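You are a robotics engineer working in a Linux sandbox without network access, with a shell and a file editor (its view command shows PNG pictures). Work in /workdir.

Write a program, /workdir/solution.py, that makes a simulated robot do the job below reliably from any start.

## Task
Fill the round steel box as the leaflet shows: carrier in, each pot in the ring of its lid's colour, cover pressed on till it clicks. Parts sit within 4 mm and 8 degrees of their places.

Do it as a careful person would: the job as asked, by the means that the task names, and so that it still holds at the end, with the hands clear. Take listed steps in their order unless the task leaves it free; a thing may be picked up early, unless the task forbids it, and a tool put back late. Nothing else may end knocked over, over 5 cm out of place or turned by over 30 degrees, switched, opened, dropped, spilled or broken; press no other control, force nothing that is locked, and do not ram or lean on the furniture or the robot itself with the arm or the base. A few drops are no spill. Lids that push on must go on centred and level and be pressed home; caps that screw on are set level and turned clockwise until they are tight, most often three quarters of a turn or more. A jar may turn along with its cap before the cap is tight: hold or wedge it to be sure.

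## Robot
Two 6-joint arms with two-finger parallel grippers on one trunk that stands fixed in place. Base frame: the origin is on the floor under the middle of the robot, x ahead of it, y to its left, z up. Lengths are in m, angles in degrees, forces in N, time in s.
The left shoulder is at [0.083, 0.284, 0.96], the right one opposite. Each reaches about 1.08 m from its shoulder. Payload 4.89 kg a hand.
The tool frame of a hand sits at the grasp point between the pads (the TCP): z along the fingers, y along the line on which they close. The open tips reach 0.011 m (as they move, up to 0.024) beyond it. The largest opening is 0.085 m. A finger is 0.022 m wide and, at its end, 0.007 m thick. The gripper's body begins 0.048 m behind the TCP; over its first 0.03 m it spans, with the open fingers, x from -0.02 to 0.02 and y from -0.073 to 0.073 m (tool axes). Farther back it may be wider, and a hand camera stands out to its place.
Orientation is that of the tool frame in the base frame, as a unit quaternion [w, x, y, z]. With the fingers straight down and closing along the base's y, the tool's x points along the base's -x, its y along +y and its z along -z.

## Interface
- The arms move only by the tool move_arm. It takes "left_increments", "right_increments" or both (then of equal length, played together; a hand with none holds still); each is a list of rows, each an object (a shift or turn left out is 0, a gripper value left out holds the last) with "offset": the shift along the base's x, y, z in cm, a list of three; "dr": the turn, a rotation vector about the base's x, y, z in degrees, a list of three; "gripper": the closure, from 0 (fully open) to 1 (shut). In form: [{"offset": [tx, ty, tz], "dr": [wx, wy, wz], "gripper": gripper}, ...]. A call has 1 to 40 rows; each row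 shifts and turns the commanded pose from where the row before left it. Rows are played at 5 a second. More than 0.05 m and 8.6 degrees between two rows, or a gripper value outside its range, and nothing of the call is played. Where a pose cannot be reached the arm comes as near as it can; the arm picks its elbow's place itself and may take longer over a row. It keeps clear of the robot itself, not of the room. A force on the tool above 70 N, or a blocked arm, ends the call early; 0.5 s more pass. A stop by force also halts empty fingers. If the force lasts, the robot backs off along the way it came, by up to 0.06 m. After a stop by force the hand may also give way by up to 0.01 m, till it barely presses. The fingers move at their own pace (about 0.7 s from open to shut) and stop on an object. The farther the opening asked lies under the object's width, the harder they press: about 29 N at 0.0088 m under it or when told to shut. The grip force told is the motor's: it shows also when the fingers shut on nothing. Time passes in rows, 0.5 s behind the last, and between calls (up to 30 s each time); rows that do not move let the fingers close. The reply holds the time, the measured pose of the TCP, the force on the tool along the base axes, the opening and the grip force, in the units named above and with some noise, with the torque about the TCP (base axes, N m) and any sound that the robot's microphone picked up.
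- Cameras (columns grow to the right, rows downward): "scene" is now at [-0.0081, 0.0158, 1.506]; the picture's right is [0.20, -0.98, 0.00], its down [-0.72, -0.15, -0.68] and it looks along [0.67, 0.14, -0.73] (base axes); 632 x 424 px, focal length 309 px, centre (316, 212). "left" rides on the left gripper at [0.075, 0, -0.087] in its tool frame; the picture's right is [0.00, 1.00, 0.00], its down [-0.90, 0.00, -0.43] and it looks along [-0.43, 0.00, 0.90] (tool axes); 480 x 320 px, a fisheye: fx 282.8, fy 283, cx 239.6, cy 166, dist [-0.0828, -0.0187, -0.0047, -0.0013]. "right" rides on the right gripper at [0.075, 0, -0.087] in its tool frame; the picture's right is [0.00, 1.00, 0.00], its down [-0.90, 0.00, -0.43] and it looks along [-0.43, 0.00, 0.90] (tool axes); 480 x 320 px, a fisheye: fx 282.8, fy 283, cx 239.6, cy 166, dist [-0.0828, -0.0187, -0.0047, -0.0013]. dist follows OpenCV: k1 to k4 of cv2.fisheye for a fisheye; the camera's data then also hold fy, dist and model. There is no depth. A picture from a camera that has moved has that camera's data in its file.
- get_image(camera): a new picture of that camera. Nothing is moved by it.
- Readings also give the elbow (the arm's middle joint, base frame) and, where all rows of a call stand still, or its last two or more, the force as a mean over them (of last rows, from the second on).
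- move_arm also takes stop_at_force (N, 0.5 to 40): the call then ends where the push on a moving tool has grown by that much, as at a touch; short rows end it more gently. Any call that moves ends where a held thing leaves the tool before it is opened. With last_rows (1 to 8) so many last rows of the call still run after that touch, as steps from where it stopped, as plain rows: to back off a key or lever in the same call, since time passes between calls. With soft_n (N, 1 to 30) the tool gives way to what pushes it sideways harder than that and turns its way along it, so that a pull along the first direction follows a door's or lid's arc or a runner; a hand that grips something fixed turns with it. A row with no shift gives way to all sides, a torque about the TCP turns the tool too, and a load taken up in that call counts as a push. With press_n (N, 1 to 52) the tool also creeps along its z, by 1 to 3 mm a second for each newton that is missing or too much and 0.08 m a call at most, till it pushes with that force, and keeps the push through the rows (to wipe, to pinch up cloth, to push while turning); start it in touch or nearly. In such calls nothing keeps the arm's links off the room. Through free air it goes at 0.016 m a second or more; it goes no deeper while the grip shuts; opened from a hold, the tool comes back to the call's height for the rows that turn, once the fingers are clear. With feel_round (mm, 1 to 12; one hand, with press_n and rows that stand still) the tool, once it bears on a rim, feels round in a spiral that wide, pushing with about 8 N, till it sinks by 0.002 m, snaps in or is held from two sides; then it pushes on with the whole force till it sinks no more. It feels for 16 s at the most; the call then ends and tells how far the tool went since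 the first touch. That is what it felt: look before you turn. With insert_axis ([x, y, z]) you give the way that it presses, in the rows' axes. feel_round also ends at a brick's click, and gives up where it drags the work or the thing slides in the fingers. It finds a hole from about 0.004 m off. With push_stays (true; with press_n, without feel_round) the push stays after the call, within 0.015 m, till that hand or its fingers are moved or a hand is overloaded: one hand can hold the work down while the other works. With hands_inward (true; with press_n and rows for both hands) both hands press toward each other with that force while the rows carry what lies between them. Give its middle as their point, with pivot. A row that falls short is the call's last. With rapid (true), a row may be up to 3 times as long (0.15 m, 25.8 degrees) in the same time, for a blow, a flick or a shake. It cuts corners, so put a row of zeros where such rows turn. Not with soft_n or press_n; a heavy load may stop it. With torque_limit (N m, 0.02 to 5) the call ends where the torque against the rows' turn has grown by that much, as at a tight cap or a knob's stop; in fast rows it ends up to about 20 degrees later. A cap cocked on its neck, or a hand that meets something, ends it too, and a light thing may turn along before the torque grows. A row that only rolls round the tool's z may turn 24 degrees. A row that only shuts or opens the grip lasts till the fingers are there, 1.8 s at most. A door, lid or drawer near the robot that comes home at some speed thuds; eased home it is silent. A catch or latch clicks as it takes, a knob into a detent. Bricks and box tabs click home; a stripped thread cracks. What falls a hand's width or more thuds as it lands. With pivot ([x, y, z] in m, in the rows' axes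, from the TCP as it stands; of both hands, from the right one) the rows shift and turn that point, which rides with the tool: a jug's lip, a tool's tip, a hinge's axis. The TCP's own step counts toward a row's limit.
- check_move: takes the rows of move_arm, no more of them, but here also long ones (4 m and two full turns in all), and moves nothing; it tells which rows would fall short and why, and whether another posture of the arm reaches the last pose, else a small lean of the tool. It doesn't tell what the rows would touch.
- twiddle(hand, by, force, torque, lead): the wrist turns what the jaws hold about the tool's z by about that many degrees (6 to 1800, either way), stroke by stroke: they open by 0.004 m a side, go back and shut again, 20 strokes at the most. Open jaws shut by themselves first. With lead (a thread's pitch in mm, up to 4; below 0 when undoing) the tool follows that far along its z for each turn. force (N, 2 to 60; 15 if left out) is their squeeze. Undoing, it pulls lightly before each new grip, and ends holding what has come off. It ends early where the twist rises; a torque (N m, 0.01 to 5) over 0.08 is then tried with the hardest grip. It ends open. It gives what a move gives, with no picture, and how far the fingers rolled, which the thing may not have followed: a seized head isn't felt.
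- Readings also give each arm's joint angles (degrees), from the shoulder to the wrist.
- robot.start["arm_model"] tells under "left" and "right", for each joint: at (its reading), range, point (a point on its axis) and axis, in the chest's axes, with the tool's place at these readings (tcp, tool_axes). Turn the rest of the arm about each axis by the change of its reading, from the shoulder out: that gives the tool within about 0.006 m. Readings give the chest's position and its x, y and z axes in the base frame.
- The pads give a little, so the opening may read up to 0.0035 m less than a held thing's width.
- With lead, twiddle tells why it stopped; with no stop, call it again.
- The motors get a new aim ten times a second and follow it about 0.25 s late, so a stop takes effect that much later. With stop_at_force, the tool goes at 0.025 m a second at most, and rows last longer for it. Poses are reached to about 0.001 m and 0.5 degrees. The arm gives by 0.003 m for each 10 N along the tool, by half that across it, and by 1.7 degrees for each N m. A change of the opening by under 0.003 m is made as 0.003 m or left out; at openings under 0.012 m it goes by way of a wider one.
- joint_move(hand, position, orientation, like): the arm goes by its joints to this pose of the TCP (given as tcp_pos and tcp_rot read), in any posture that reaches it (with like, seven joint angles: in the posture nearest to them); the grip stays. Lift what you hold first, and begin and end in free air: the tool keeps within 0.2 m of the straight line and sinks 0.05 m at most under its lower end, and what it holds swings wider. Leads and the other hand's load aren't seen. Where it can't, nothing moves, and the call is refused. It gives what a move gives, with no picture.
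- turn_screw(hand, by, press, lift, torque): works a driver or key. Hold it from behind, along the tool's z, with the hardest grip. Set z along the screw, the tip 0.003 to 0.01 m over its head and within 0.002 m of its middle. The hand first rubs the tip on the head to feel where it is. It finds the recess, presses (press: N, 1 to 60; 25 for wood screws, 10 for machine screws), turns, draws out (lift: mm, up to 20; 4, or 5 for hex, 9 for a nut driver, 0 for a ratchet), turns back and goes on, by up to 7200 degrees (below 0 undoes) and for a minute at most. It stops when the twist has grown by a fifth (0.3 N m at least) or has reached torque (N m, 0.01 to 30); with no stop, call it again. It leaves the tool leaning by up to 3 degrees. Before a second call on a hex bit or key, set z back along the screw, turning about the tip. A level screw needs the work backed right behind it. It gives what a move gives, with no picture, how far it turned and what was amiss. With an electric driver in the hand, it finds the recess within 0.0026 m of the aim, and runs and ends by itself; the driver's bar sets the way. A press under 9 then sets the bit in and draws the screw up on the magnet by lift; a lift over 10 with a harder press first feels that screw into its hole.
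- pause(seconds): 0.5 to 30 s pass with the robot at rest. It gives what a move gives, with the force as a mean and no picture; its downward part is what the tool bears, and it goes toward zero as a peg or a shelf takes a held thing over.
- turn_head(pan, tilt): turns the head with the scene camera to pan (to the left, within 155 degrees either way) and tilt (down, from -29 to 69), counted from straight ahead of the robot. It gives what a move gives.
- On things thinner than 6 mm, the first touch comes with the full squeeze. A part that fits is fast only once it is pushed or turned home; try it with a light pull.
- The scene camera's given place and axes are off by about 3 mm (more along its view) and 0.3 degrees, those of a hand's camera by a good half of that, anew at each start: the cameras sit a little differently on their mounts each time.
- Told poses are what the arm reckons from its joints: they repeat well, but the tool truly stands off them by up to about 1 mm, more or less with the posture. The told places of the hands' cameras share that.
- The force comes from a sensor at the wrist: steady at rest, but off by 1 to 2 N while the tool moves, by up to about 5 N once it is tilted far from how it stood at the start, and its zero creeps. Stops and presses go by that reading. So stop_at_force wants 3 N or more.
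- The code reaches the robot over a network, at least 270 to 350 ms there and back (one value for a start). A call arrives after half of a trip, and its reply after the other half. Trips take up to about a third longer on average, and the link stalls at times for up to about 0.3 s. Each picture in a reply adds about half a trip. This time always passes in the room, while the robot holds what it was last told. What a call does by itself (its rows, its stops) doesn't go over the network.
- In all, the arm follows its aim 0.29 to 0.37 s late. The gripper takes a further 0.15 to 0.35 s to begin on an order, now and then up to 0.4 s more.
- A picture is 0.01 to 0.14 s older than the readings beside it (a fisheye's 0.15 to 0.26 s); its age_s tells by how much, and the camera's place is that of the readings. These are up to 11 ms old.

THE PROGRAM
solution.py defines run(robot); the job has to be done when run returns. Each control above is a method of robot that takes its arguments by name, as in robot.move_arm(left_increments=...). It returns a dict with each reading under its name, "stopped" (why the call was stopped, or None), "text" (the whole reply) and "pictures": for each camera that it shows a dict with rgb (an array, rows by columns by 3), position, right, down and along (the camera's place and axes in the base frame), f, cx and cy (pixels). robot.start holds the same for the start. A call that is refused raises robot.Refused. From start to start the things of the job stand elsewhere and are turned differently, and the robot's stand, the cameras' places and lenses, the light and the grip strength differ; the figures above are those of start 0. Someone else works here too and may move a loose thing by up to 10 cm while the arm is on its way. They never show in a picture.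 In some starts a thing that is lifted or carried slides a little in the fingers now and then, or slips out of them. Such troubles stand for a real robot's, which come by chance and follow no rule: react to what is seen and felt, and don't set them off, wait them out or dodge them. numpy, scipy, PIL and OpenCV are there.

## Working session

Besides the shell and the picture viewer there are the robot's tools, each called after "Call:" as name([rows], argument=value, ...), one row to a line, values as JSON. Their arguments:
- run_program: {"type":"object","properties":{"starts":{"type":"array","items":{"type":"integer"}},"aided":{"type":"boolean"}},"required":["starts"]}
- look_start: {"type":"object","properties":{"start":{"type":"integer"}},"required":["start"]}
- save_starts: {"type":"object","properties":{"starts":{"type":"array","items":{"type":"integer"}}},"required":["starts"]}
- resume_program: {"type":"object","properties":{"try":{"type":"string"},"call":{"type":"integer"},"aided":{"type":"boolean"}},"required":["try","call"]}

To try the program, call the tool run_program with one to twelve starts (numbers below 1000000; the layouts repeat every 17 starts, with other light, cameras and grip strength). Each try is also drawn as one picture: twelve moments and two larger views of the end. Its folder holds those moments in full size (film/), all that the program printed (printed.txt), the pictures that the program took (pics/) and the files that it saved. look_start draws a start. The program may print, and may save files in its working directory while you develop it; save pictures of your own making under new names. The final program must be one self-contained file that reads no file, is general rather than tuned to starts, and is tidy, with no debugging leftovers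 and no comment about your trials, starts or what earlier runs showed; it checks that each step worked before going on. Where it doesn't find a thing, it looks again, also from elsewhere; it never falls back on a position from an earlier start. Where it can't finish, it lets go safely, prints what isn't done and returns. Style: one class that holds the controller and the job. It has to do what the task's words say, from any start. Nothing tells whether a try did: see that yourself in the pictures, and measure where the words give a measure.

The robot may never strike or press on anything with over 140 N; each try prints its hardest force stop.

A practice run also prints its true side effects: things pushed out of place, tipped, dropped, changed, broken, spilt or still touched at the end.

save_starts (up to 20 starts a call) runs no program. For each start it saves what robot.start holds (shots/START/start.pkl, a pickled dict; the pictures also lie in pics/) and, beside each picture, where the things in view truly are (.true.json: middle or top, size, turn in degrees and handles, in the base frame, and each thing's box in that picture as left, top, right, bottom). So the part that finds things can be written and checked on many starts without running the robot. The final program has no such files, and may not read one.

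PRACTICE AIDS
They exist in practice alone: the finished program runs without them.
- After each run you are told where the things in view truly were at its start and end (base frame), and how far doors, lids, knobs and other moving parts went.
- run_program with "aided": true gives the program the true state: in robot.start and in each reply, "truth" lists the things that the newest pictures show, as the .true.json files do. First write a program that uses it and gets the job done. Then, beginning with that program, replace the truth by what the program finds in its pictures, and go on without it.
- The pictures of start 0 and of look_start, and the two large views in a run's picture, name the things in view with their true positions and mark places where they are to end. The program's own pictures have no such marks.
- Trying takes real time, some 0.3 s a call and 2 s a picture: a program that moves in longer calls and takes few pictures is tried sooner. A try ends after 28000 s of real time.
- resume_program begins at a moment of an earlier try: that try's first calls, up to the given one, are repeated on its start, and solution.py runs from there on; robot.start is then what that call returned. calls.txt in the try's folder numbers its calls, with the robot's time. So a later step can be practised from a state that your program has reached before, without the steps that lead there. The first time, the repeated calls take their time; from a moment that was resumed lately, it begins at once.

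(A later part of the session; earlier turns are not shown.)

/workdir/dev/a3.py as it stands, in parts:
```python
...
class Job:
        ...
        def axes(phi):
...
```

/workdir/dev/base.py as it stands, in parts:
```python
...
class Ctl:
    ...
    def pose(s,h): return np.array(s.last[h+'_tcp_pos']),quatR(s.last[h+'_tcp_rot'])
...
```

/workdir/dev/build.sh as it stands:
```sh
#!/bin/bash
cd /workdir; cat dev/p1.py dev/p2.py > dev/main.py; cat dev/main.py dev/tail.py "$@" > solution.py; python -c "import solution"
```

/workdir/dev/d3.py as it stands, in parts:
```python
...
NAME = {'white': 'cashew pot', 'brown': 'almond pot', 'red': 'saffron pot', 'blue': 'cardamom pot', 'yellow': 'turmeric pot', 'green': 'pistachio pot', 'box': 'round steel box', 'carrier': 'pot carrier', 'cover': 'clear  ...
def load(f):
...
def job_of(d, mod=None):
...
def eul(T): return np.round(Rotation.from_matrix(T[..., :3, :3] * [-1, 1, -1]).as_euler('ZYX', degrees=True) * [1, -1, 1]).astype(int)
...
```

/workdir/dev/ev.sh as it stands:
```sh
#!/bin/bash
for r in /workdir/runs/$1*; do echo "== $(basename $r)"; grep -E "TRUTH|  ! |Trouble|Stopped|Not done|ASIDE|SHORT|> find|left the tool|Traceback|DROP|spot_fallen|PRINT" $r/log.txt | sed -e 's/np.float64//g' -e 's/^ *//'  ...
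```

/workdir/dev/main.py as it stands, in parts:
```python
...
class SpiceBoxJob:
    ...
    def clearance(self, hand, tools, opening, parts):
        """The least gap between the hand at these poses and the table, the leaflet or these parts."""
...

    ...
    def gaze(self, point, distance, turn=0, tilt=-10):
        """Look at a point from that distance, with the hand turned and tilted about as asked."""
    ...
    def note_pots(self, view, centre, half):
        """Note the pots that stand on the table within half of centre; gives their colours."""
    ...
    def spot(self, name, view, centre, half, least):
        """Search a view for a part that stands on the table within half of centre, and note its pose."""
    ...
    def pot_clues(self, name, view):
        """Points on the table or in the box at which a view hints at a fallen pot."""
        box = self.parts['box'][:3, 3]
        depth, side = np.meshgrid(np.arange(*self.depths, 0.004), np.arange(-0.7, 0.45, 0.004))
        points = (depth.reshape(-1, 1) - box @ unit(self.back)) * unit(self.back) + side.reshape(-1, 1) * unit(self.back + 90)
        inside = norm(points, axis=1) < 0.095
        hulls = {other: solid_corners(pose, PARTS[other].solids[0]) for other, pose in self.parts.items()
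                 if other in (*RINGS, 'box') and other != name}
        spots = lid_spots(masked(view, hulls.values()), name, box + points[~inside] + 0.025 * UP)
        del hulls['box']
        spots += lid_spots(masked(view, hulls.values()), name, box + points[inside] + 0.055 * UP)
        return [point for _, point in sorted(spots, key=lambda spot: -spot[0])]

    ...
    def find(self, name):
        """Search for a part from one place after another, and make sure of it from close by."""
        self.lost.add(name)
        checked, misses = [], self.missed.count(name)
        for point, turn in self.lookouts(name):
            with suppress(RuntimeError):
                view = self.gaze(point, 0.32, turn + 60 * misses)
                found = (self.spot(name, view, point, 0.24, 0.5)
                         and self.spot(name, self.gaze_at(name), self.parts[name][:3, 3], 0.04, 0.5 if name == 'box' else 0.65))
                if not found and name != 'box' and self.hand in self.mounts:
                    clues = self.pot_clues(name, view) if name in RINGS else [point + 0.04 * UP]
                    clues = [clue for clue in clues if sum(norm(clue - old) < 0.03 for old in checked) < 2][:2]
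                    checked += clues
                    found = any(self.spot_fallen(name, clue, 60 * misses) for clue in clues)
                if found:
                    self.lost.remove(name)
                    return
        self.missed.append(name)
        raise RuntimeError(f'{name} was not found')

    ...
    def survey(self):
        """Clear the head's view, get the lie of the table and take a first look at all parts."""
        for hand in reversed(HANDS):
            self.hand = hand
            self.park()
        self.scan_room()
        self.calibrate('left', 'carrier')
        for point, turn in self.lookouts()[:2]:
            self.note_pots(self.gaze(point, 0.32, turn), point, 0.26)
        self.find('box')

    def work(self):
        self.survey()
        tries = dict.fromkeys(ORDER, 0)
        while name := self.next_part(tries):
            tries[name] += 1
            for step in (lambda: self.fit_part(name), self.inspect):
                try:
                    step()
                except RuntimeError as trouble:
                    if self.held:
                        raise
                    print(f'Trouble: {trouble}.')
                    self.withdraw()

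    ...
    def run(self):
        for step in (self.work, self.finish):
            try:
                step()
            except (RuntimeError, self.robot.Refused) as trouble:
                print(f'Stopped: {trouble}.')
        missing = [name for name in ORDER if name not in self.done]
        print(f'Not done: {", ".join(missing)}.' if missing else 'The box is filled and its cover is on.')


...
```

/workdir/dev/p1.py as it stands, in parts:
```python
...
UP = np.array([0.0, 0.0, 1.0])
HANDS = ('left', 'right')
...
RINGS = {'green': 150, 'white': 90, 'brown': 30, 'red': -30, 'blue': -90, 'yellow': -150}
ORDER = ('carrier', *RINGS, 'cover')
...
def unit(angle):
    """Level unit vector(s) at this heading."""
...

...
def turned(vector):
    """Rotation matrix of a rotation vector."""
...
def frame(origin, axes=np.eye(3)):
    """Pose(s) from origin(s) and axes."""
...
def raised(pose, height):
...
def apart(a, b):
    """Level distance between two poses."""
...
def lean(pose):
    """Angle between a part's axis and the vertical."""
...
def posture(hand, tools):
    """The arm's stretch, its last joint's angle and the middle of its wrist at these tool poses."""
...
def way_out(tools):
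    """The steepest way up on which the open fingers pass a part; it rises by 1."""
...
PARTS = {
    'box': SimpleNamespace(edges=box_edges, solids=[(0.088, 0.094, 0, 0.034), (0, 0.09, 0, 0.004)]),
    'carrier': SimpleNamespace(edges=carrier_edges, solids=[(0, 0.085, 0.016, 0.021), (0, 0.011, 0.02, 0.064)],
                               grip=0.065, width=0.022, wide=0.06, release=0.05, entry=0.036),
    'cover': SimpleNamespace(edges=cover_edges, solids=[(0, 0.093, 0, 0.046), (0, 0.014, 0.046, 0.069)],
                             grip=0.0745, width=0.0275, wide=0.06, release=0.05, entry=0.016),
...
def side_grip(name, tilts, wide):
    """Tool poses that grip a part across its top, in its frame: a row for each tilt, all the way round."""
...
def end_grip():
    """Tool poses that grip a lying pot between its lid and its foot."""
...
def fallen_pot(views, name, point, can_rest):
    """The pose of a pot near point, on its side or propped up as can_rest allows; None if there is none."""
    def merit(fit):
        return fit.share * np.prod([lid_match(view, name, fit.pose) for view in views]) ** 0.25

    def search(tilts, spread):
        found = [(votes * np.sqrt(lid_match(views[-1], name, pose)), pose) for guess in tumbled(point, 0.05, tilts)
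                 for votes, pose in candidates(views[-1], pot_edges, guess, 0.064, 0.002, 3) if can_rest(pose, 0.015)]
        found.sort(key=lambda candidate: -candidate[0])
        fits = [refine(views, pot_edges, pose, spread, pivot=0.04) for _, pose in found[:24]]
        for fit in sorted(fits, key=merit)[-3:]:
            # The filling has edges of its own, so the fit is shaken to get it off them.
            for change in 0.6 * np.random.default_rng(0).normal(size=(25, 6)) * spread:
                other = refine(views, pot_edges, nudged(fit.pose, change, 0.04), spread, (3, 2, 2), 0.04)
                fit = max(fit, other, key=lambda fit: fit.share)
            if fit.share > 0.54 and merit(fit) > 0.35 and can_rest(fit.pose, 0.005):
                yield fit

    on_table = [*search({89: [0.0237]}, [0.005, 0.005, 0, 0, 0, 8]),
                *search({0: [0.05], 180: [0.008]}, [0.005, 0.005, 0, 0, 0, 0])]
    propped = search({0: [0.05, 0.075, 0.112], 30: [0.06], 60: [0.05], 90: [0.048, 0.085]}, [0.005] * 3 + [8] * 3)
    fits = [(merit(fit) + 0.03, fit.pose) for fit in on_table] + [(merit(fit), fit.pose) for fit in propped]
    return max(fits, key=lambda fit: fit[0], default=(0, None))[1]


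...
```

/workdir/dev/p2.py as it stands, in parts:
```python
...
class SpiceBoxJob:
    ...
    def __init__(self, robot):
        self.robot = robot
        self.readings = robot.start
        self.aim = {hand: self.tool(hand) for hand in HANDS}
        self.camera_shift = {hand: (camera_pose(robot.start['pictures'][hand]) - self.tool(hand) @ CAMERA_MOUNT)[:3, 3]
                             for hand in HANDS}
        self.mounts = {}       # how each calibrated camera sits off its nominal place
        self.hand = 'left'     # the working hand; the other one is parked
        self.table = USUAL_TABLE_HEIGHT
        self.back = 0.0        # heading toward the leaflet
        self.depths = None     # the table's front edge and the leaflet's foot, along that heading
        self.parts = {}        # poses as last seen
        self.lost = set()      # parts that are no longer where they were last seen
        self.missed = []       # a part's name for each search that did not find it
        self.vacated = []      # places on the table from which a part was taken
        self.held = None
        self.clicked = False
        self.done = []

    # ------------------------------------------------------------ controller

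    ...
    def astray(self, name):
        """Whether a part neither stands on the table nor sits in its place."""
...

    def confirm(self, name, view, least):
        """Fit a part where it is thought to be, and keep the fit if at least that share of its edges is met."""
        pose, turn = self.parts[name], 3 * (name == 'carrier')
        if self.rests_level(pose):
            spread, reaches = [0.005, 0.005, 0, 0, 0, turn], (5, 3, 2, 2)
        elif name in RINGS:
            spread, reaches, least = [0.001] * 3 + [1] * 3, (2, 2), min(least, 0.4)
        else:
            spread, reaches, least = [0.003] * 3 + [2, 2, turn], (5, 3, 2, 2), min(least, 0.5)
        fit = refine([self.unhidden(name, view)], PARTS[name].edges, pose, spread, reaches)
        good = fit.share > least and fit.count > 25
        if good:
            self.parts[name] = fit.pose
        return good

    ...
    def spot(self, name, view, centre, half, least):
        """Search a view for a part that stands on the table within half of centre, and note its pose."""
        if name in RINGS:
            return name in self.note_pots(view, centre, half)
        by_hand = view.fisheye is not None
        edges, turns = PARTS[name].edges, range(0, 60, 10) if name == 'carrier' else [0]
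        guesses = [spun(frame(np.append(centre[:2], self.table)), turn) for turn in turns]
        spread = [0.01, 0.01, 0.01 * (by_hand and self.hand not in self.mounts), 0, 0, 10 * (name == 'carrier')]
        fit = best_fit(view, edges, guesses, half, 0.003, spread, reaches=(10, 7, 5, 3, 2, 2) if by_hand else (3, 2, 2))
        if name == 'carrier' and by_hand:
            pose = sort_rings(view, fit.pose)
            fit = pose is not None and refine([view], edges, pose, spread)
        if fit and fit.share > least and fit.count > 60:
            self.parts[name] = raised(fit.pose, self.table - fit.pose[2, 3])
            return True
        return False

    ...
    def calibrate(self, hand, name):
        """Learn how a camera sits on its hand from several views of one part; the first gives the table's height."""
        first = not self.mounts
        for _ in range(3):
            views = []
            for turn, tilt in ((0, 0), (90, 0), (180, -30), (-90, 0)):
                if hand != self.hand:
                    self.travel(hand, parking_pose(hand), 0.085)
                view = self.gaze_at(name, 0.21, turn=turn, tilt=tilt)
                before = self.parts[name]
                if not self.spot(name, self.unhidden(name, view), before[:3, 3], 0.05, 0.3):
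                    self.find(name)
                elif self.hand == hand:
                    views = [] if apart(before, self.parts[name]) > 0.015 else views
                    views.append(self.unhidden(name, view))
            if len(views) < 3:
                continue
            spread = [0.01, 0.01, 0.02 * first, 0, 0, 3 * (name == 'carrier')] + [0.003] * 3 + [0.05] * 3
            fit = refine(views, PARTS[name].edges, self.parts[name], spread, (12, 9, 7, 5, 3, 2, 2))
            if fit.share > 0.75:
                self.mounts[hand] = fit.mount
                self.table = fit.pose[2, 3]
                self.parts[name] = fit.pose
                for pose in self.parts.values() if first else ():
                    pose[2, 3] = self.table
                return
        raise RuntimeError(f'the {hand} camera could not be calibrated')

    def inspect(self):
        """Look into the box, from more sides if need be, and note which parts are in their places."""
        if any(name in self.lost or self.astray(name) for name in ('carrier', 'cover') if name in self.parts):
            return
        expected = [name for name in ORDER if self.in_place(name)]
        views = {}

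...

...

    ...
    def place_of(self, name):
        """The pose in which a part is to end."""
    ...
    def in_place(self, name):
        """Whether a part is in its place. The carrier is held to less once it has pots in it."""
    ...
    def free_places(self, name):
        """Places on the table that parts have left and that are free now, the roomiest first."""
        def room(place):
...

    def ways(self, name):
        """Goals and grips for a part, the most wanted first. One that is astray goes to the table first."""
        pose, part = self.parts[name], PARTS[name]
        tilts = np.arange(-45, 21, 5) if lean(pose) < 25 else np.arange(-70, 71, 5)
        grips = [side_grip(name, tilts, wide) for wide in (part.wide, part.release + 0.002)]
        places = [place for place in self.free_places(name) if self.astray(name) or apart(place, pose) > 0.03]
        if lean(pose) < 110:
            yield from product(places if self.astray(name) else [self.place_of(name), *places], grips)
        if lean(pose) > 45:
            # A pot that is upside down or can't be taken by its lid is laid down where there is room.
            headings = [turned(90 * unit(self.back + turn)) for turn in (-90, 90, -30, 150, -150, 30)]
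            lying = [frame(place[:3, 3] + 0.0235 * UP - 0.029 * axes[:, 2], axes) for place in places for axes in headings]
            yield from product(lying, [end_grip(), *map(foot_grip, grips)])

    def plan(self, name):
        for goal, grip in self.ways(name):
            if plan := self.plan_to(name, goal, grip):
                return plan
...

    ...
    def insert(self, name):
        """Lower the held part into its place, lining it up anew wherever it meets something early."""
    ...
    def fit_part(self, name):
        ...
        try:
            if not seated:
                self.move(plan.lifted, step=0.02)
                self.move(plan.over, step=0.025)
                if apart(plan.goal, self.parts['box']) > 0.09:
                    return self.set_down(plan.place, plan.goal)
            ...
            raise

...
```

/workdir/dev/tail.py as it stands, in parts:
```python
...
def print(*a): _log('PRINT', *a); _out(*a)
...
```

Call:
run_program(starts=[55,56,57,58,59], aided=true)

```text
start 55: the program ran to its end; ended at 512 s after 268 calls; force stops 0; side effects: none; picture: runs/018_start55/film.png
truly, at the start (base frame, m): round steel box middle [0.645, 0.12, 0.757], turned -46.0 degrees; pot carrier middle [0.495, 0.285, 0.772], turned -19.0 degrees; almond pot middle [0.538, -0.053, 0.769], turned -41.0 degrees; cashew pot middle [0.314, 0.174, 0.769], turned -73.0 degrees; pistachio pot middle [0.617, -0.09, 0.769], turned -98.0 degrees; turmeric pot middle [0.428, 0.105, 0.769], turned 179.0 degrees; cardamom pot middle [0.685, -0.164, 0.769], turned 102.0 degrees; saffron pot middle [0.466, 0.002, 0.769], turned 9.0 degrees; clear cover middle [0.795, -0.033, 0.774], turned -41.0 degrees; leaflet middle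 [0.814, 0.299, 0.873], turned -45.0 degrees; red gift box left front ear middle [0.869, -0.368, 0.741], turned to -0.0 degrees (shut 90.0, open 0.0); red gift box left inner wall middle [0.871, -0.244, 0.741], turned to 0.0 degrees (shut 90.0, open 0.0); red gift box left wall top middle [0.897, -0.27, 0.741], turned to 0.0 degrees (shut 90.0, open 0.0); red gift box left outer wall middle [0.923, -0.296, 0.741], turned to -0.0 degrees (shut 90.0, open 0.0); badam powder tin middle [0.978, -0.054, 0.753], turned -45.0 degrees
truly, at the end (base frame, m): round steel box middle [0.645, 0.12, 0.757], turned -46.0 degrees; pot carrier middle [0.645, 0.12, 0.776], turned -44.0 degrees; almond pot middle [0.7, 0.106, 0.773], turned -125.0 degrees; cashew pot middle [0.685, 0.16, 0.773], turned -97.0 degrees; pistachio pot middle [0.63, 0.173, 0.773], turned -62.0 degrees; turmeric pot middle [0.591, 0.134, 0.773], turned -170.0 degrees; cardamom pot middle [0.607, 0.079, 0.773], turned 83.0 degrees; saffron pot middle [0.661, 0.066, 0.773], turned 40.0 degrees; clear cover middle [0.645, 0.12, 0.802], turned -40.0 degrees
truly, parts that move: red gift box left front ear turns from 90 (shut) to 0 (open) degrees: -0 at the start, -0 to -0 on the way, -0 at the end; red gift box left inner wall turns from 90 (shut) to 0 (open) degrees: 0 at the start, 0 to 0 on the way, 0 at the end; red gift box left wall top turns from 90 (shut) to 0 (open) degrees: 0 at the start, 0 to 0 on the way, 0 at the end; red gift box left outer wall turns from 90 (shut) to 0 (open) degrees: -0 at the start, -0 to -0 on the way, -0 at the end; red gift box left back ear turns from 90 (shut) to 0 (open) degrees: 0 at the start, 0 to 0 on the way, 0 at the end; red gift box left lid wing turns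 from 90 (shut) to 0 (open) degrees: 0 at the start, 0 to 0 on the way, 0 at the end
Trouble: the box is not where it was.
Trouble: the box is not where it was.
Trouble: the box is not where it was.
The box is filled and its cover is on.

start 56: the program ran to its end; ended at 560 s after 293 calls; force stops 0; side effects: none; picture: runs/018_start56/film.png
truly, at the start (base frame, m): round steel box middle [0.799, 0.2, 0.757], turned -45.0 degrees; pot carrier middle [0.612, 0.341, 0.772], turned -22.0 degrees; almond pot middle [0.849, -0.067, 0.769], turned 47.0 degrees; cashew pot middle [0.465, 0.248, 0.769], turned 72.0 degrees; pistachio pot middle [0.733, 0.036, 0.769], turned -89.0 degrees; turmeric pot middle [0.649, 0.124, 0.769], turned 40.0 degrees; cardamom pot middle [0.875, -0.155, 0.769], turned -30.0 degrees; saffron pot middle [0.752, -0.067, 0.769], turned -126.0 degrees; clear cover middle [0.94, 0.047, 0.774], turned -45.0 degrees; leaflet middle [0.956, 0.352, 0.873], turned -43.0 degrees
truly, at the end (base frame, m): round steel box middle [0.799, 0.199, 0.757], turned -45.0 degrees; pot carrier middle [0.8, 0.199, 0.776], turned -44.0 degrees; almond pot middle [0.854, 0.185, 0.773], turned 34.0 degrees; cashew pot middle [0.84, 0.239, 0.773], turned 47.0 degrees; pistachio pot middle [0.784, 0.253, 0.773], turned -53.0 degrees; turmeric pot middle [0.745, 0.212, 0.773], turned 50.0 degrees; cardamom pot middle [0.761, 0.159, 0.773], turned -50.0 degrees; saffron pot middle [0.815, 0.146, 0.773], turned -95.0 degrees; clear cover middle [0.799, 0.199, 0.802], turned 0.0 degrees
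truly, parts that move: red gift box left inner wall turns from 90 (shut) to 0 (open) degrees: 0 at the start, 0 to 0 on the way, 0 at the end; red gift box left wall top turns from 90 (shut) to 0 (open) degrees: 0 at the start, 0 to 0 on the way, 0 at the end; red gift box left outer wall turns from 90 (shut) to 0 (open) degrees: -0 at the start, -0 to -0 on the way, -0 at the end; red gift box left front ear turns from 90 (shut) to 0 (open) degrees: -0 at the start, -0 to -0 on the way, -0 at the end; red gift box left back ear turns from 90 (shut) to 0 (open) degrees: 0 at the start, 0 to 0 on the way, 0 at the end; red gift box left lid wing turns from 90 (shut) to 0 (open) degrees: 0 at the start, 0 to 0 on the way, 0 at the end; red gift box front wall turns from 90 (shut) to 0 (open) degrees: 0 at the start, 0 to 0 on the way, 0 at the end
Trouble: the box is not where it was.
Trouble: the box is not where it was.
Trouble: brown is no longer where it was.
Trouble: the box is not where it was.
The box is filled and its cover is on.

start 57: the program ran to its end; ended at 545 s after 279 calls; force stops 0; side effects: none; picture: runs/018_start57/film.png
truly, at the start (base frame, m): round steel box middle [0.696, 0.1, 0.757], turned -49.0 degrees; pot carrier middle [0.512, 0.235, 0.772], turned -25.0 degrees; almond pot middle [0.583, -0.076, 0.769], turned 29.0 degrees; cashew pot middle [0.388, 0.121, 0.769], turned -111.0 degrees; pistachio pot middle [0.704, -0.152, 0.769], turned -38.0 degrees; turmeric pot middle [0.448, 0.057, 0.769], turned -165.0 degrees; cardamom pot middle [0.74, -0.25, 0.769], turned -165.0 degrees; saffron pot middle [0.531, -0.022, 0.769], turned -46.0 degrees; clear cover middle [0.82, -0.074, 0.774], turned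 -45.0 degrees; leaflet middle [0.85, 0.263, 0.873], turned -45.0 degrees
truly, at the end (base frame, m): round steel box middle [0.696, 0.1, 0.757], turned -49.0 degrees; pot carrier middle [0.697, 0.1, 0.776], turned -45.0 degrees; almond pot middle [0.751, 0.085, 0.773], turned -21.0 degrees; cashew pot middle [0.737, 0.139, 0.773], turned -135.0 degrees; pistachio pot middle [0.682, 0.154, 0.773], turned 2.0 degrees; turmeric pot middle [0.643, 0.114, 0.773], turned -150.0 degrees; cardamom pot middle [0.657, 0.06, 0.773], turned 175.0 degrees; saffron pot middle [0.711, 0.045, 0.773], turned -12.0 degrees; clear cover middle [0.696, 0.1, 0.802], turned -46.0 degrees
truly, parts that move: red gift box left inner wall turns from 90 (shut) to 0 (open) degrees: 0 at the start, 0 to 0 on the way, 0 at the end; red gift box left wall top turns from 90 (shut) to 0 (open) degrees: 0 at the start, 0 to 0 on the way, 0 at the end; red gift box left outer wall turns from 90 (shut) to 0 (open) degrees: -0 at the start, -0 to -0 on the way, -0 at the end; red gift box left front ear turns from 90 (shut) to 0 (open) degrees: -0 at the start, -0 to -0 on the way, -0 at the end; red gift box left back ear turns from 90 (shut) to 0 (open) degrees: 0 at the start, 0 to 0 on the way, 0 at the end; red gift box left lid wing turns from 90 (shut) to 0 (open) degrees: 0 at the start, 0 to 0 on the way, 0 at the end; red gift box front wall turns from 90 (shut) to 0 (open) degrees: 0 at the start, 0 to 0 on the way, 0 at the end
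Trouble: the box is not where it was.
Trouble: the box is not where it was.
Trouble: the box is not where it was.
The box is filled and its cover is on.

start 58: the program ran to its end; ended at 765 s after 400 calls; force stops 0; side effects: none; picture: runs/018_start58/film.png
truly, at the start (base frame, m): round steel box middle [0.858, 0.129, 0.757], turned -45.0 degrees; pot carrier middle [0.7, 0.255, 0.772], turned -140.0 degrees; almond pot middle [0.816, -0.117, 0.769], turned 18.0 degrees; cashew pot middle [0.542, 0.204, 0.769], turned 28.0 degrees; pistachio pot middle [0.564, 0.116, 0.769], turned 121.0 degrees; turmeric pot middle [0.736, 0.019, 0.769], turned -1.0 degrees; cardamom pot middle [0.635, 0.053, 0.769], turned -8.0 degrees; saffron pot middle [0.887, -0.184, 0.769], turned 34.0 degrees; clear cover middle [1.003, -0.028, 0.774], turned -38.0 degrees
truly, at the end (base frame, m): round steel box middle [0.859, 0.129, 0.757], turned -45.0 degrees; pot carrier middle [0.86, 0.128, 0.776], turned -45.0 degrees; almond pot middle [0.915, 0.114, 0.773], turned -32.0 degrees; cashew pot middle [0.899, 0.167, 0.773], turned 3.0 degrees; pistachio pot middle [0.846, 0.182, 0.773], turned 156.0 degrees; turmeric pot middle [0.805, 0.142, 0.773], turned 10.0 degrees; cardamom pot middle [0.821, 0.089, 0.773], turned -28.0 degrees; saffron pot middle [0.875, 0.074, 0.773], turned 49.0 degrees; clear cover middle [0.859, 0.129, 0.802], turned -107.0 degrees
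truly, parts that move: red gift box left inner wall turns from 90 (shut) to 0 (open) degrees: 0 at the start, 0 to 0 on the way, 0 at the end; red gift box left wall top turns from 90 (shut) to 0 (open) degrees: 0 at the start, 0 to 0 on the way, 0 at the end; red gift box left front ear turns from 90 (shut) to 0 (open) degrees: -0 at the start, -0 to -0 on the way, -0 at the end; red gift box left outer wall turns from 90 (shut) to 0 (open) degrees: -0 at the start, -0 to -0 on the way, -0 at the end; red gift box left back ear turns from 90 (shut) to 0 (open) degrees: 0 at the start, 0 to 0 on the way, 0 at the end; red gift box front wall turns from 90 (shut) to 0 (open) degrees: 0 at the start, 0 to 0 on the way, 0 at the end; red gift box left lid wing turns from 90 (shut) to 0 (open) degrees: 0 at the start, 0 to 0 on the way, 0 at the end
Trouble: the box is not where it was.
Trouble: the box is not where it was.
Trouble: the cover does not click.
Trouble: the cover does not click.
Trouble: the cover does not click.
Trouble: the cover does not click.
Trouble: the cover does not click.
Trouble: the cover does not click.
Trouble: the cover does not click.
Trouble: the cover does not click.
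Trouble: the cover does not click.
Trouble: the cover does not click.
Trouble: the cover does not click.
Not done: cover.

start 59: the program ran to its end; ended at 525 s after 266 calls; force stops 0; side effects: none; picture: runs/018_start59/film.png
truly, at the start (base frame, m): round steel box middle [0.787, 0.2, 0.757], turned -45.0 degrees; pot carrier middle [0.623, 0.351, 0.772], turned -25.0 degrees; almond pot middle [0.882, -0.146, 0.769], turned 35.0 degrees; cashew pot middle [0.474, 0.264, 0.769], turned -163.0 degrees; pistachio pot middle [0.699, -0.005, 0.769], turned 124.0 degrees; turmeric pot middle [0.618, 0.123, 0.769], turned -69.0 degrees; cardamom pot middle [0.818, -0.103, 0.769], turned -100.0 degrees; saffron pot middle [0.751, -0.053, 0.769], turned -34.0 degrees; clear cover middle [0.935, 0.047, 0.774], turned -47.0 degrees; leaflet middle [0.956, 0.369, 0.873], turned -45.0 degrees
truly, at the end (base frame, m): round steel box middle [0.787, 0.2, 0.757], turned -45.0 degrees; pot carrier middle [0.786, 0.199, 0.776], turned -44.0 degrees; almond pot middle [0.841, 0.184, 0.773], turned 41.0 degrees; cashew pot middle [0.826, 0.239, 0.773], turned 173.0 degrees; pistachio pot middle [0.771, 0.253, 0.773], turned 125.0 degrees; turmeric pot middle [0.732, 0.213, 0.773], turned -58.0 degrees; cardamom pot middle [0.747, 0.159, 0.773], turned -94.0 degrees; saffron pot middle [0.801, 0.145, 0.773], turned -3.0 degrees; clear cover middle [0.787, 0.2, 0.802], turned -7.0 degrees
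truly, parts that move: red gift box left inner wall turns from 90 (shut) to 0 (open) degrees: 0 at the start, 0 to 0 on the way, 0 at the end; red gift box left wall top turns from 90 (shut) to 0 (open) degrees: 0 at the start, 0 to 0 on the way, 0 at the end; red gift box left outer wall turns from 90 (shut) to 0 (open) degrees: -0 at the start, -0 to -0 on the way, -0 at the end; red gift box left front ear turns from 90 (shut) to 0 (open) degrees: -0 at the start, -0 to -0 on the way, -0 at the end; red gift box left back ear turns from 90 (shut) to 0 (open) degrees: 0 at the start, 0 to 0 on the way, 0 at the end; red gift box front wall turns from 90 (shut) to 0 (open) degrees: 0 at the start, 0 to 0 on the way, 0 at the end; red gift box left lid wing turns from 90 (shut) to 0 (open) degrees: 0 at the start, 0 to 0 on the way, 0 at the end
Trouble: the box is not where it was.
Trouble: the box is not where it was.
Trouble: the box is not where it was.
The box is filled and its cover is on.
```

```bash
cd /workdir; grep -A62 "SHIFT cover" runs/018_start58/log.txt | cut -c1-175 | sed 's/stopped in row/STOP/; s/(left hand): the force on the tool changed by as much as//'; dev/ev.sh 018 | grep -E "==|SHIFT|> find"
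```

```text
DROP FAKE SHIFT cover [ 0.0058 -0.0055  0.    ]
   478.1 l 6  [0.9978, -0.0212, 0.9025] F [-0.1, -0.2, -1.6] w 0.0276   
   481.3 l 11  [0.867, 0.1314, 0.9025] F [1.2, 0.8, 0.2] w 0.0276   
   > insert cover
     look 88
     check_hold cover None [(0.73, 177), (0.73, 177), (0.73, 177)] err [-0.2  0.3  0.5] lean 0.2/0 0.5s
     confirm box True [(0.87, 53)] err [0.  0.4 0.3] lean 0.0/0 0.0s
     483.7 l 2  [0.8612, 0.136, 0.902] F [1.1, 0.8, -0.2] w 0.0276   
     486.7 l 10 5 [0.8608, 0.1361, 0.8591] F [0.4, 1.3, 0.2] w 0.0276   
     look 89
     check_hold cover None [(0.82, 176)] err [-0.3  0.5  0.4] lean 0.2/0 0.0s
     confirm box True [(0.74, 48)] err [-0.5  0.6  0.3] lean 0.0/0 0.0s
     488.6 l 2  [0.8608, 0.136, 0.8587] F [0.1, 1.5, 0.3] w 0.0276   
     491.2 l 8 4 [0.8606, 0.1366, 0.8465] F [0.8, 1.0, -0.2] w 0.0276   
     493.4 l 11 4 [0.8607, 0.1365, 0.844] F [1.1, 1.3, 2.3] w 0.0276 STOP 7  w  
   > press_home
     496.9 l 26 20 [0.8608, 0.1368, 0.8428] F [0.1, 1.2, 2.7] w 0.0276 STOP 14   snap 
   > let_go
     498.5 l 1  [0.8609, 0.1368, 0.8417] F [0.8, 1.1, 1.3] w 0.0504   
     500.1 l 3  [0.86, 0.1365, 0.8769] F [0.2, 0.9, 0.6] w 0.0504   
 > inspect
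 DONE ['carrier', 'green', 'white', 'brown', 'red', 'blue', 'yellow']
 > fit_part cover
   > approach cover
     plan cover left [45  0  0] [45  0  0]  0.06 0.2s
     502.8 l 7  [0.8577, 0.1291, 0.9126] F [-0.5, 0.9, -0.5] w 0.0605   
     look 90
     note_pots []   0.2s
     confirm cover True [(0.55, 254)] err [-0.2  0.9  1.4] lean 0.2/0 0.0s
     plan cover left [45  0  0] [45  0  0]  0.06 0.2s
   > take cover
     505.1 l 2  [0.8578, 0.1298, 0.8779] F [-0.6, 0.1, -0.2] w 0.0605   
     look 91
     confirm cover True [(0.57, 235)] err [-0.3  0.9  1.1] lean 0.0/0 0.0s
     508.5 l 10 5 [0.8581, 0.1296, 0.8424] F [-0.1, 0.2, 0.8] w 0.0605   
     look 92
     confirm cover True [(0.55, 227)] err [-0.2  0.6  1.3] lean 0.2/0 0.0s
     510.8 l 1  [0.8581, 0.1296, 0.8425] F [-0.4, 0.4, 0.7] w 0.0276   
     look 93
   > press_home
     514.8 l 26 20 [0.8581, 0.1296, 0.8425] F [-0.7, 0.6, 2.8] w 0.0276 STOP 13    
     519.5 l 26 32 [0.8581, 0.1296, 0.8424] F [-1.0, 0.6, 2.4] w 0.0276 STOP 20    
   ! press_home RuntimeError('the cover does not click') []
   > let_go
     521.3 l 1  [0.8579, 0.1297, 0.8416] F [-0.1, 0.3, 0.4] w 0.0504   
     522.9 l 3  [0.8577, 0.1295, 0.8772] F [0.3, 0.1, -1.0] w 0.0504   
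 ! fit_part cover RuntimeError('the cover does not click') []
PRINT Trouble: the cover does not click.
 524.3 l 2  [0.8578, 0.1295, 0.8772] F [0.2, 0.4, -0.6] w 0.0504   
 > inspect
 DONE ['carrier', 'green', 'white', 'brown', 'red', 'blue', 'yellow']
 > fit_part cover
   > approach cover
     plan cover left [45  0  0] [45  0  0]  0.06 0.2s
     526.1 l 3  [0.858, 0.1297, 0.9132] F [0.0, 0.2, -0.5] w 0.0605   
     look 94
     note_pots []   0.2s
     confirm cover True [(0.54, 255)] err [-0.2  0.8  1.2] lean 0.3/0 0.0s
     plan cover left [45  0  0] [45  0  0]  0.06 0.2s
   > take cover
     528.5 l 3  [0.8582, 0.1296, 0.8778] F [0.1, 0.1, 0.6] w 0.0605   
     look 95
     confirm cover True [(0.58, 234)] err [0.1 0.7 1.2] lean 0.1/0 0.0s
== 018_start55
DROP FAKE SHIFT carrier [-0.0828  0.0561  0.    ]
DROP FAKE SHIFT white [ 0.0108 -0.028   0.    ]
DROP FAKE SHIFT cover [ 0.0004 -0.1     0.    ]
== 018_start56
DROP FAKE SHIFT carrier [ 0.0345 -0.0491  0.    ]
DROP FAKE SHIFT white [-0.0297 -0.0041  0.    ]
DROP FAKE SHIFT cover [-0.0856 -0.0517  0.    ]
== 018_start57
DROP FAKE SHIFT carrier [-0.0238  0.0183  0.    ]
DROP FAKE SHIFT red [ 0.0136 -0.0584  0.    ]
DROP FAKE SHIFT cover [ 0.0193 -0.0229  0.    ]
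== 018_start58
DROP FAKE SHIFT carrier [-0.0772  0.0636  0.    ]
DROP FAKE SHIFT blue [-0.0177 -0.0242  0.    ]
DROP FAKE SHIFT cover [ 0.0058 -0.0055  0.    ]
== 018_start59
DROP FAKE SHIFT carrier [-0.007   0.0039  0.    ]
DROP FAKE SHIFT green [-0.0263 -0.0145  0.    ]
DROP FAKE SHIFT cover [-0.0873 -0.0488  0.    ]
```

```bash
cd /workdir; python - <<'E'
p1=open('dev/p1.py').read(); p2=open('dev/p2.py').read()
def rep(s,a,b):
    assert s.count(a)==1,(s.count(a),a)
    return s.replace(a,b)
p1=rep(p1,"propped = search({0: [0.05, 0.075, 0.112], 30: [0.06], 60: [0.05], 90: [0.048, 0.085]}, [0.005] * 3 + [8] * 3)",
"propped = search({0: [0.054, 0.075, 0.093, 0.112], 30: [0.06], 60: [0.05], 90: [0.048, 0.066, 0.085],\n                      120: [0.035], 180: [0.012, 0.032]}, [0.005] * 3 + [8] * 3)")
p2=rep(p2,'''    def confirm(self, name, view, least):''','''    def note(self, name, pose):
        """Note a part's pose; what is in the box moves with it."""
        for inside in self.done if name == 'box' else ():
            self.parts[inside] = frame((pose - self.parts['box'])[:3, 3]) @ self.parts[inside]
        self.parts[name] = pose

    def confirm(self, name, view, least):''')
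p2=rep(p2,'''        if good:
            self.parts[name] = fit.pose
''','''        if good:
            self.note(name, fit.pose)
''')
p2=rep(p2,"self.parts[name] = raised(fit.pose, self.table - fit.pose[2, 3])","self.note(name, raised(fit.pose, self.table - fit.pose[2, 3]))")
p2=rep(p2,'''                self.table = fit.pose[2, 3]
                self.parts[name] = fit.pose
''','''                self.table = fit.pose[2, 3]
                self.note(name, fit.pose)
''')
p2=rep(p2,'''        if any(name in self.lost or self.astray(name) for name in ('carrier', 'cover') if name in self.parts):
            return
        expected = [name for name in ORDER if self.in_place(name)]
''','''        expected = [name for name in ORDER if name in self.done or self.in_place(name)]
        if any(name in self.lost or self.astray(name) for name in {'carrier', 'cover'} - {*expected} if name in self.parts):
            return
''')
p2=rep(p2,'''        self.clicked = False
        try:
            if not seated:
''','''        try:
            if not seated:
                self.clicked = False
''')
p2=rep(p2,"np.arange(-45, 21, 5) if","np.arange(-45, 41, 5) if")
open('dev/p1.py','w').write(p1); open('dev/p2.py','w').write(p2)
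E
dev/build.sh; cat > dev/t_plan.py <<'E'
import sys,time; sys.path.insert(0,'/workdir/dev')
from d3 import *
rng=np.random.default_rng(int(sys.argv[1]))
runs=sorted(glob.glob('/workdir/runs/01[4578]_*'))[:17]
n=bad=0
for run in runs[int(sys.argv[1])::2]:
    v,d=load(run+'/v009.pkl'); j=job_of(d); j.done=[]
    T=load(sorted(glob.glob(run+'/v0[0-1]*.pkl'))[10])[1]['truth']
    if len([k for k in NAME if NAME[k] in T])<9: print('skip',run); continue
    for k in NAME:
        if k not in j.parts or k in RINGS or k=='cover': j.parts[k]=frame([*T[NAME[k]]['centre'][:2],j.table])
    for name in ORDER:
        home=j.parts[name]; r=PARTS[name].solids[0][1]
        for _ in range(5 if name in RINGS else 10):
            for _ in range(100):
                p=frame(rng.uniform(.07,.1)*unit(rng.uniform(0,360)))@home
                dep=p[:3,3]@unit(j.back)
                if j.depths[0]+r<dep<j.depths[1]-r and all(apart(p,q)>r+PARTS[o].solids[0][1]+.003 for o,q in j.parts.items() if o!=name): break
            else: continue
            j.parts[name]=p; n+=1
            try:
                pl=j.plan(name)
                if apart(pl.goal,j.parts['box'])>.09 or abs(eul(pl.pick)[1])>25: print(run[-2:],name,p[:2,3],'aside' if apart(pl.goal,j.parts['box'])>.09 else '',pl.hand,eul(pl.pick),eul(pl.place))
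            except RuntimeError: bad+=1; print(run[-2:],name,'NO PLAN',p[:2,3],round(j.depths[1]-dep,3),{o:round(float(apart(p,q)),3) for o,q in j.parts.items() if o!=name and apart(p,q)<r+PARTS[o].solids[0][1]+.03})
        j.parts[name]=j.place_of(name); j.done.append(name); j.vacated.append(home)
print(n,bad)
E
(python dev/t_plan.py 0 > /tmp/o0 2>&1 &  python dev/t_plan.py 1 > /tmp/o1 2>&1; wait); cat /tmp/o0 /tmp/o1
```

```text
37 cover NO PLAN [1.06  0.059] 0.132 {}
37 cover [ 1.   -0.08]  right [50 30  0] [50 30  0]
37 cover [1.044 0.065]  left [-10  40   0] [51 40  0]
37 cover NO PLAN [1.06  0.009] 0.168 {}
37 cover [ 1.033 -0.065]  right [25 35  0] [45 35  0]
37 cover [ 0.957 -0.062]  left [-20  30   0] [45 30  0]
37 cover NO PLAN [ 1.072 -0.002] 0.167 {}
37 cover NO PLAN [ 1.076 -0.007] 0.168 {}
37 cover [ 0.98  -0.076]  right [50 30  0] [50 30  0]
39 brown [ 0.927 -0.114]  right [55 35  0] [75 35  0]
39 cover [ 0.987 -0.025]  left [-10  35   0] [45 35  0]
39 cover [ 0.991 -0.029]  right [45 30  0] [45 30  0]
39 cover [ 0.994 -0.005]  left [-5 35  0] [45 35  0]
41 cover NO PLAN [ 1.074 -0.015] 0.102 {}
41 cover [ 1.028 -0.112]  right [35 30  0] [45 30  0]
41 cover [ 1.062 -0.099]  right [-155  -45    0] [-140  -45    0]
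41 cover [ 1.053 -0.095]  right [35 40  0] [51 40  0]
41 cover NO PLAN [ 1.094 -0.062] 0.122 {}
47 cover [ 1.017 -0.067]  right [25 30  0] [45 30  0]
47 cover [ 1.026 -0.084]  right [45 35  0] [45 35  0]
49 cover [ 1.013 -0.029]  right [40 35  0] [45 35  0]
49 cover [ 0.963 -0.035]  left [-5 30  0] [45 30  0]
49 cover NO PLAN [1.075 0.042] 0.104 {}
49 cover [ 1.013 -0.041]  right [45 35  0] [45 35  0]
49 cover NO PLAN [1.077 0.022] 0.117 {}
49 cover NO PLAN [ 1.072 -0.002] 0.137 {}
49 cover NO PLAN [1.094 0.031] 0.098 {}
49 cover [ 1.043 -0.033]  right [-150  -45    0] [-134  -45    0]
49 cover [ 0.996 -0.03 ]  right [40 30  0] [45 30  0]
51 cover [ 0.976 -0.019]  left [-10  30   0] [45 30  0]
450 10
42 brown [ 0.964 -0.133]  right [50 30  0] [75 30  0]
42 brown [ 0.882 -0.221]  right [50 30  0] [75 30  0]
42 brown [ 0.88  -0.224]  right [50 30  0] [75 30  0]
42 brown [ 0.951 -0.104]  left [135 -35   0] [130 -35   0]
42 brown [ 0.94  -0.207]  right [50 30  0] [75 30  0]
42 cover [ 1.018 -0.002]  left [-15  40   0] [51 40  0]
42 cover [1.023 0.036]  left [-25  35   0] [45 35  0]
42 cover [1.024 0.018]  left [-10  40   0] [51 40  0]
42 cover [ 1.007 -0.001]  left [-25  35   0] [45 35  0]
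42 cover [1.019 0.002]  left [-15  40   0] [51 40  0]
44 cover [ 1.054 -0.102]  right [35 40  0] [51 40  0]
44 cover NO PLAN [ 1.05  -0.026] 0.135 {}
44 cover [ 1.045 -0.142]  right [40 35  0] [45 35  0]
44 cover [ 1.053 -0.045]  right [-150  -45    0] [-140  -45    0]
48 cover [ 1.025 -0.046]  right [30 35  0] [45 35  0]
48 cover [ 1.022 -0.062]  right [40 35  0] [45 35  0]
400 1
```

```bash
cd /workdir; python - <<'E'
p2=open('dev/p2.py').read()
def rep(s,a,b):
    assert s.count(a)==1,(s.count(a),a)
    return s.replace(a,b)
p2=rep(p2,p2[p2.index("    def ways(self"):p2.index("    def plan(self")],'''    def ways(self, name):
        """Goals and grips for a part, the most wanted first. One that is awkward to take goes to the table first."""
        pose, part = self.parts[name], PARTS[name]
        steep, slanted = ([side_grip(name, tilts, wide) for wide in (part.wide, part.release + 0.002)]
                          for tilts in (np.arange(-45, 31, 5), np.arange(-70, 71, 5)))
        places = [place for place in self.free_places(name) if self.astray(name) or apart(place, pose) > 0.03]
        if not self.astray(name):
            yield from product([self.place_of(name)], steep)
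        if lean(pose) < 110:
            yield from product(places, slanted)
        if lean(pose) > 45:
            # A pot that is upside down or can't be taken by its lid is laid down where there is room.
            sides = [turned(90 * unit(self.back + turn)) for turn in (-90, 90, -30, 150, -150, 30)]
            lying = [frame(place[:3, 3] + 0.0235 * UP - 0.029 * axes[:, 2], axes) for place in places for axes in sides]
            yield from product(lying, [end_grip(), *map(foot_grip, slanted)])

''')
open('dev/p2.py','w').write(p2)
E
dev/build.sh; (python dev/t_plan.py 0 > /tmp/o0 2>&1 &  python dev/t_plan.py 1 > /tmp/o1 2>&1; wait); cat /tmp/o0 /tmp/o1 | grep -E "aside|NO|^[0-9]+ [0-9]"; grep -h "TRUTH" runs/01[1-8]*/log.txt | python -c "
import sys,re,numpy as np
for l in sys.stdin:
    m=re.search(r'TRUTH (.*) \[(.*)\] -> \[(.*)\] (\S+) (\S+)',l); a,b=[np.array(eval(m[i])) for i in (2,3)]
    if abs(a[2]-b[2])<.002 and np.linalg.norm(a-b)>.025 and m[5]=='0': print(m[1][:8],a[:2],(b-a)[:2].round(3),end=' | ')
"
```

```text
37 cover [1.06  0.059] aside left [-10  50   0] [56 50  0]
37 cover NO PLAN [1.06  0.009] 0.168 {}
37 cover NO PLAN [ 1.072 -0.002] 0.167 {}
37 cover NO PLAN [ 1.076 -0.007] 0.168 {}
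41 cover NO PLAN [ 1.074 -0.015] 0.102 {}
41 cover NO PLAN [ 1.094 -0.062] 0.122 {}
49 cover NO PLAN [1.075 0.042] 0.104 {}
49 cover NO PLAN [1.077 0.022] 0.117 {}
49 cover NO PLAN [ 1.072 -0.002] 0.137 {}
49 cover NO PLAN [1.094 0.031] 0.098 {}
450 9
44 cover [ 1.05  -0.026] aside right [35 50  0] [48 50  0]
400 0
cashew p [0.598 0.163] [0.091 0.023] | turmeric [ 0.86  -0.051] [ 0.063 -0.017] | cardamom [ 0.786 -0.185] [0.081 0.059] | saffron  [ 0.752 -0.067] [-0.017  0.065] | pot carr [0.527 0.313] [-0.023 -0.02 ] | pot carr [0.534 0.312] [-0.023 -0.067] | pot carr [0.564 0.377] [ 0.003 -0.057] | pistachi [ 0.606 -0.01 ] [ 0.085 -0.03 ] | saffron  [0.564 0.377] [-0.071 -0.041] | pistachi [ 0.763 -0.103] [0.088 0.007] | clear co [ 0.92  -0.045] [-0.039 -0.049] | pot carr [0.551 0.205] [-0.022 -0.063] | almond p [0.625 0.072] [-0.031  0.086] | pot carr [0.527 0.313] [-0.031 -0.029] | cashew p [0.383 0.171] [0.075 0.047] | almond p [ 0.849 -0.067] [ 0.054 -0.018] | pot carr [0.512 0.235] [0.038 0.011] | 
```

```bash
cd /workdir; cat > /tmp/u.py <<'E'
import sys,time; sys.path.insert(0,'/workdir/dev')
from d3 import *
v,d=load('/workdir/runs/017_start49/v009.pkl'); j=job_of(d)
j.parts={k:j.parts[k] for k in ('box',)}
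tilts=np.arange(-85,86,5)
for xy in ([1.06,0.009],[1.072,-0.002],[1.094,0.031]):
    p=frame([*xy,j.table]); j.parts['cover']=p
    g=side_grip('cover',tilts,0.052); tools=p@g.poses
    for h in HANDS:
        r=posture(h,tools).reachable; top=frame(0.085*way_out(tools))@tools; r2=posture(h,top).reachable
        gap=j.clearance(h,tools,0.052,j.parts)
        print(xy,h,[(int(t),int(a.sum()),int((a&b).sum()),round(float(c[a&b].max()*1000),1) if (a&b).any() else None) for t,a,b,c in zip(tilts,r,r2,gap) if a.any()])
E
python /tmp/u.py; python - <<'E'
import pickle,glob
d=pickle.load(open(sorted(glob.glob('/workdir/shots/*/start.pkl'))[0],'rb'))
for j in d['arm_model']['left']['joints'] if 'joints' in d['arm_model']['left'] else d['arm_model']['left']: print(j)
E
```

```text
[1.06, 0.009] left []
[1.06, 0.009] right []
[1.072, -0.002] left []
[1.072, -0.002] right []
[1.094, 0.031] left []
[1.094, 0.031] right []
at
range
point
axis
slides
tcp
tool_axes
```

```bash
cd /workdir; python - <<'E'
p1=open('dev/p1.py').read(); p2=open('dev/p2.py').read()
def rep(s,a,b):
    assert s.count(a)==1,(s.count(a),a)
    return s.replace(a,b)
p2=rep(p2,'''            self.note_pots(self.gaze(point, 0.32, turn), point, 0.26)
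''','''            view = self.gaze(point, 0.32, turn)
            self.note_pots(view, point, 0.26)
            self.spot('cover', view, point, 0.24, 0.6)
''')
p2=rep(p2,'''                except RuntimeError as trouble:
                    if self.held:''','''                except (RuntimeError, self.robot.Refused) as trouble:
                    if self.held:''')
p2=rep(p2,'''            except (RuntimeError, self.robot.Refused) as trouble:
                print(f'Stopped''','''            except Exception as trouble:
                print(f'Stopped''')
open('dev/p2.py','w').write(p2)
E
dev/build.sh; awk 'length>120 {print FILENAME":"FNR": "$0}' dev/p1.py dev/p2.py; python - <<'E'
import ast,re
src=open('/workdir/dev/main.py').read(); t=ast.parse(src)
names=[n.name for n in ast.walk(t) if isinstance(n,ast.FunctionDef)]+[x.id for n in t.body if isinstance(n,ast.Assign) for x in ast.walk(n.targets[0]) if isinstance(x,ast.Name)]+[a.asname or a.name for n in t.body if isinstance(n,(ast.Import,ast.ImportFrom)) for a in n.names]
print([n for n in names if len(re.findall(r'\b'+n+r'\b',src))<2])
for f in ast.walk(t):
    if isinstance(f,ast.FunctionDef):
        st={x.id for x in ast.walk(f) if isinstance(x,ast.Name) and isinstance(x.ctx,ast.Store)}|{a.arg for a in f.args.args}; ld={x.id for x in ast.walk(f) if isinstance(x,ast.Name) and isinstance(x.ctx,ast.Load)}
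        if st-ld-{'_','self'}: print(f.name,st-ld-{'_'})
print(len(src.split('\n')))
E
```

```text
dev/p2.py:241:         points = (depth.reshape(-1, 1) - box @ unit(self.back)) * unit(self.back) + side.reshape(-1, 1) * unit(self.back + 90)
dev/p2.py:280:                          and self.spot(name, self.gaze_at(name), self.parts[name][:3, 3], 0.04, 0.5 if name == 'box' else 0.65))
dev/p2.py:352:         if any(name in self.lost or self.astray(name) for name in {'carrier', 'cover'} - {*expected} if name in self.parts):
dev/p2.py:426:                 return SimpleNamespace(hand=hand, grip=grip, pick=pick, lifted=lifted, over=over, place=place, goal=goal)
dev/p2.py:433:             gaps = [apart(place, pose) - PARTS[other].solids[0][1] for other, pose in self.parts.items() if other != name]
['__init__']
1259
```

```bash
cd /workdir; python - <<'E'
p2=open('dev/p2.py').read()
def rep(s,a,b):
    assert s.count(a)==1,(s.count(a),a)
    return s.replace(a,b)
p2=rep(p2,'''        depth, side = np.meshgrid(np.arange(*self.depths, 0.004), np.arange(-0.7, 0.45, 0.004))
        points = (depth.reshape(-1, 1) - box @ unit(self.back)) * unit(self.back) + side.reshape(-1, 1) * unit(self.back + 90)
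''','''        grid = np.meshgrid(np.arange(*self.depths, 0.004) - box @ unit(self.back), np.arange(-0.7, 0.45, 0.004))
        points = np.dstack(grid).reshape(-1, 2) @ unit(self.back + np.array([0, 90]))
''')
p2=rep(p2,'''        checked, misses = [], self.missed.count(name)
''','''        checked, misses, sure = [], self.missed.count(name), 0.5 if name == 'box' else 0.65
''')
p2=rep(p2,"0.04, 0.5 if name == 'box' else 0.65))","0.04, sure))")
p2=rep(p2,'''        if any(name in self.lost or self.astray(name) for name in {'carrier', 'cover'} - {*expected} if name in self.parts):
''','''        loose = [name for name in ('carrier', 'cover') if name in self.parts and name not in expected]
        if any(name in self.lost or self.astray(name) for name in loose):
''')
p2=rep(p2,"return SimpleNamespace(hand=hand, grip=grip, pick=pick, lifted=lifted, over=over, place=place, goal=goal)","return SimpleNamespace(hand=hand, grip=grip, goal=goal,\n                                       pick=pick, lifted=lifted, over=over, place=place)")
p2=rep(p2,'''            gaps = [apart(place, pose) - PARTS[other].solids[0][1] for other, pose in self.parts.items() if other != name]
''','''            gaps = [apart(place, at) - PARTS[other].solids[0][1] for other, at in self.parts.items() if other != name]
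''')
open('dev/p2.py','w').write(p2)
E
dev/build.sh; cp dev/main.py solution.py; awk 'length>120' solution.py
```

```text
(no output)
```

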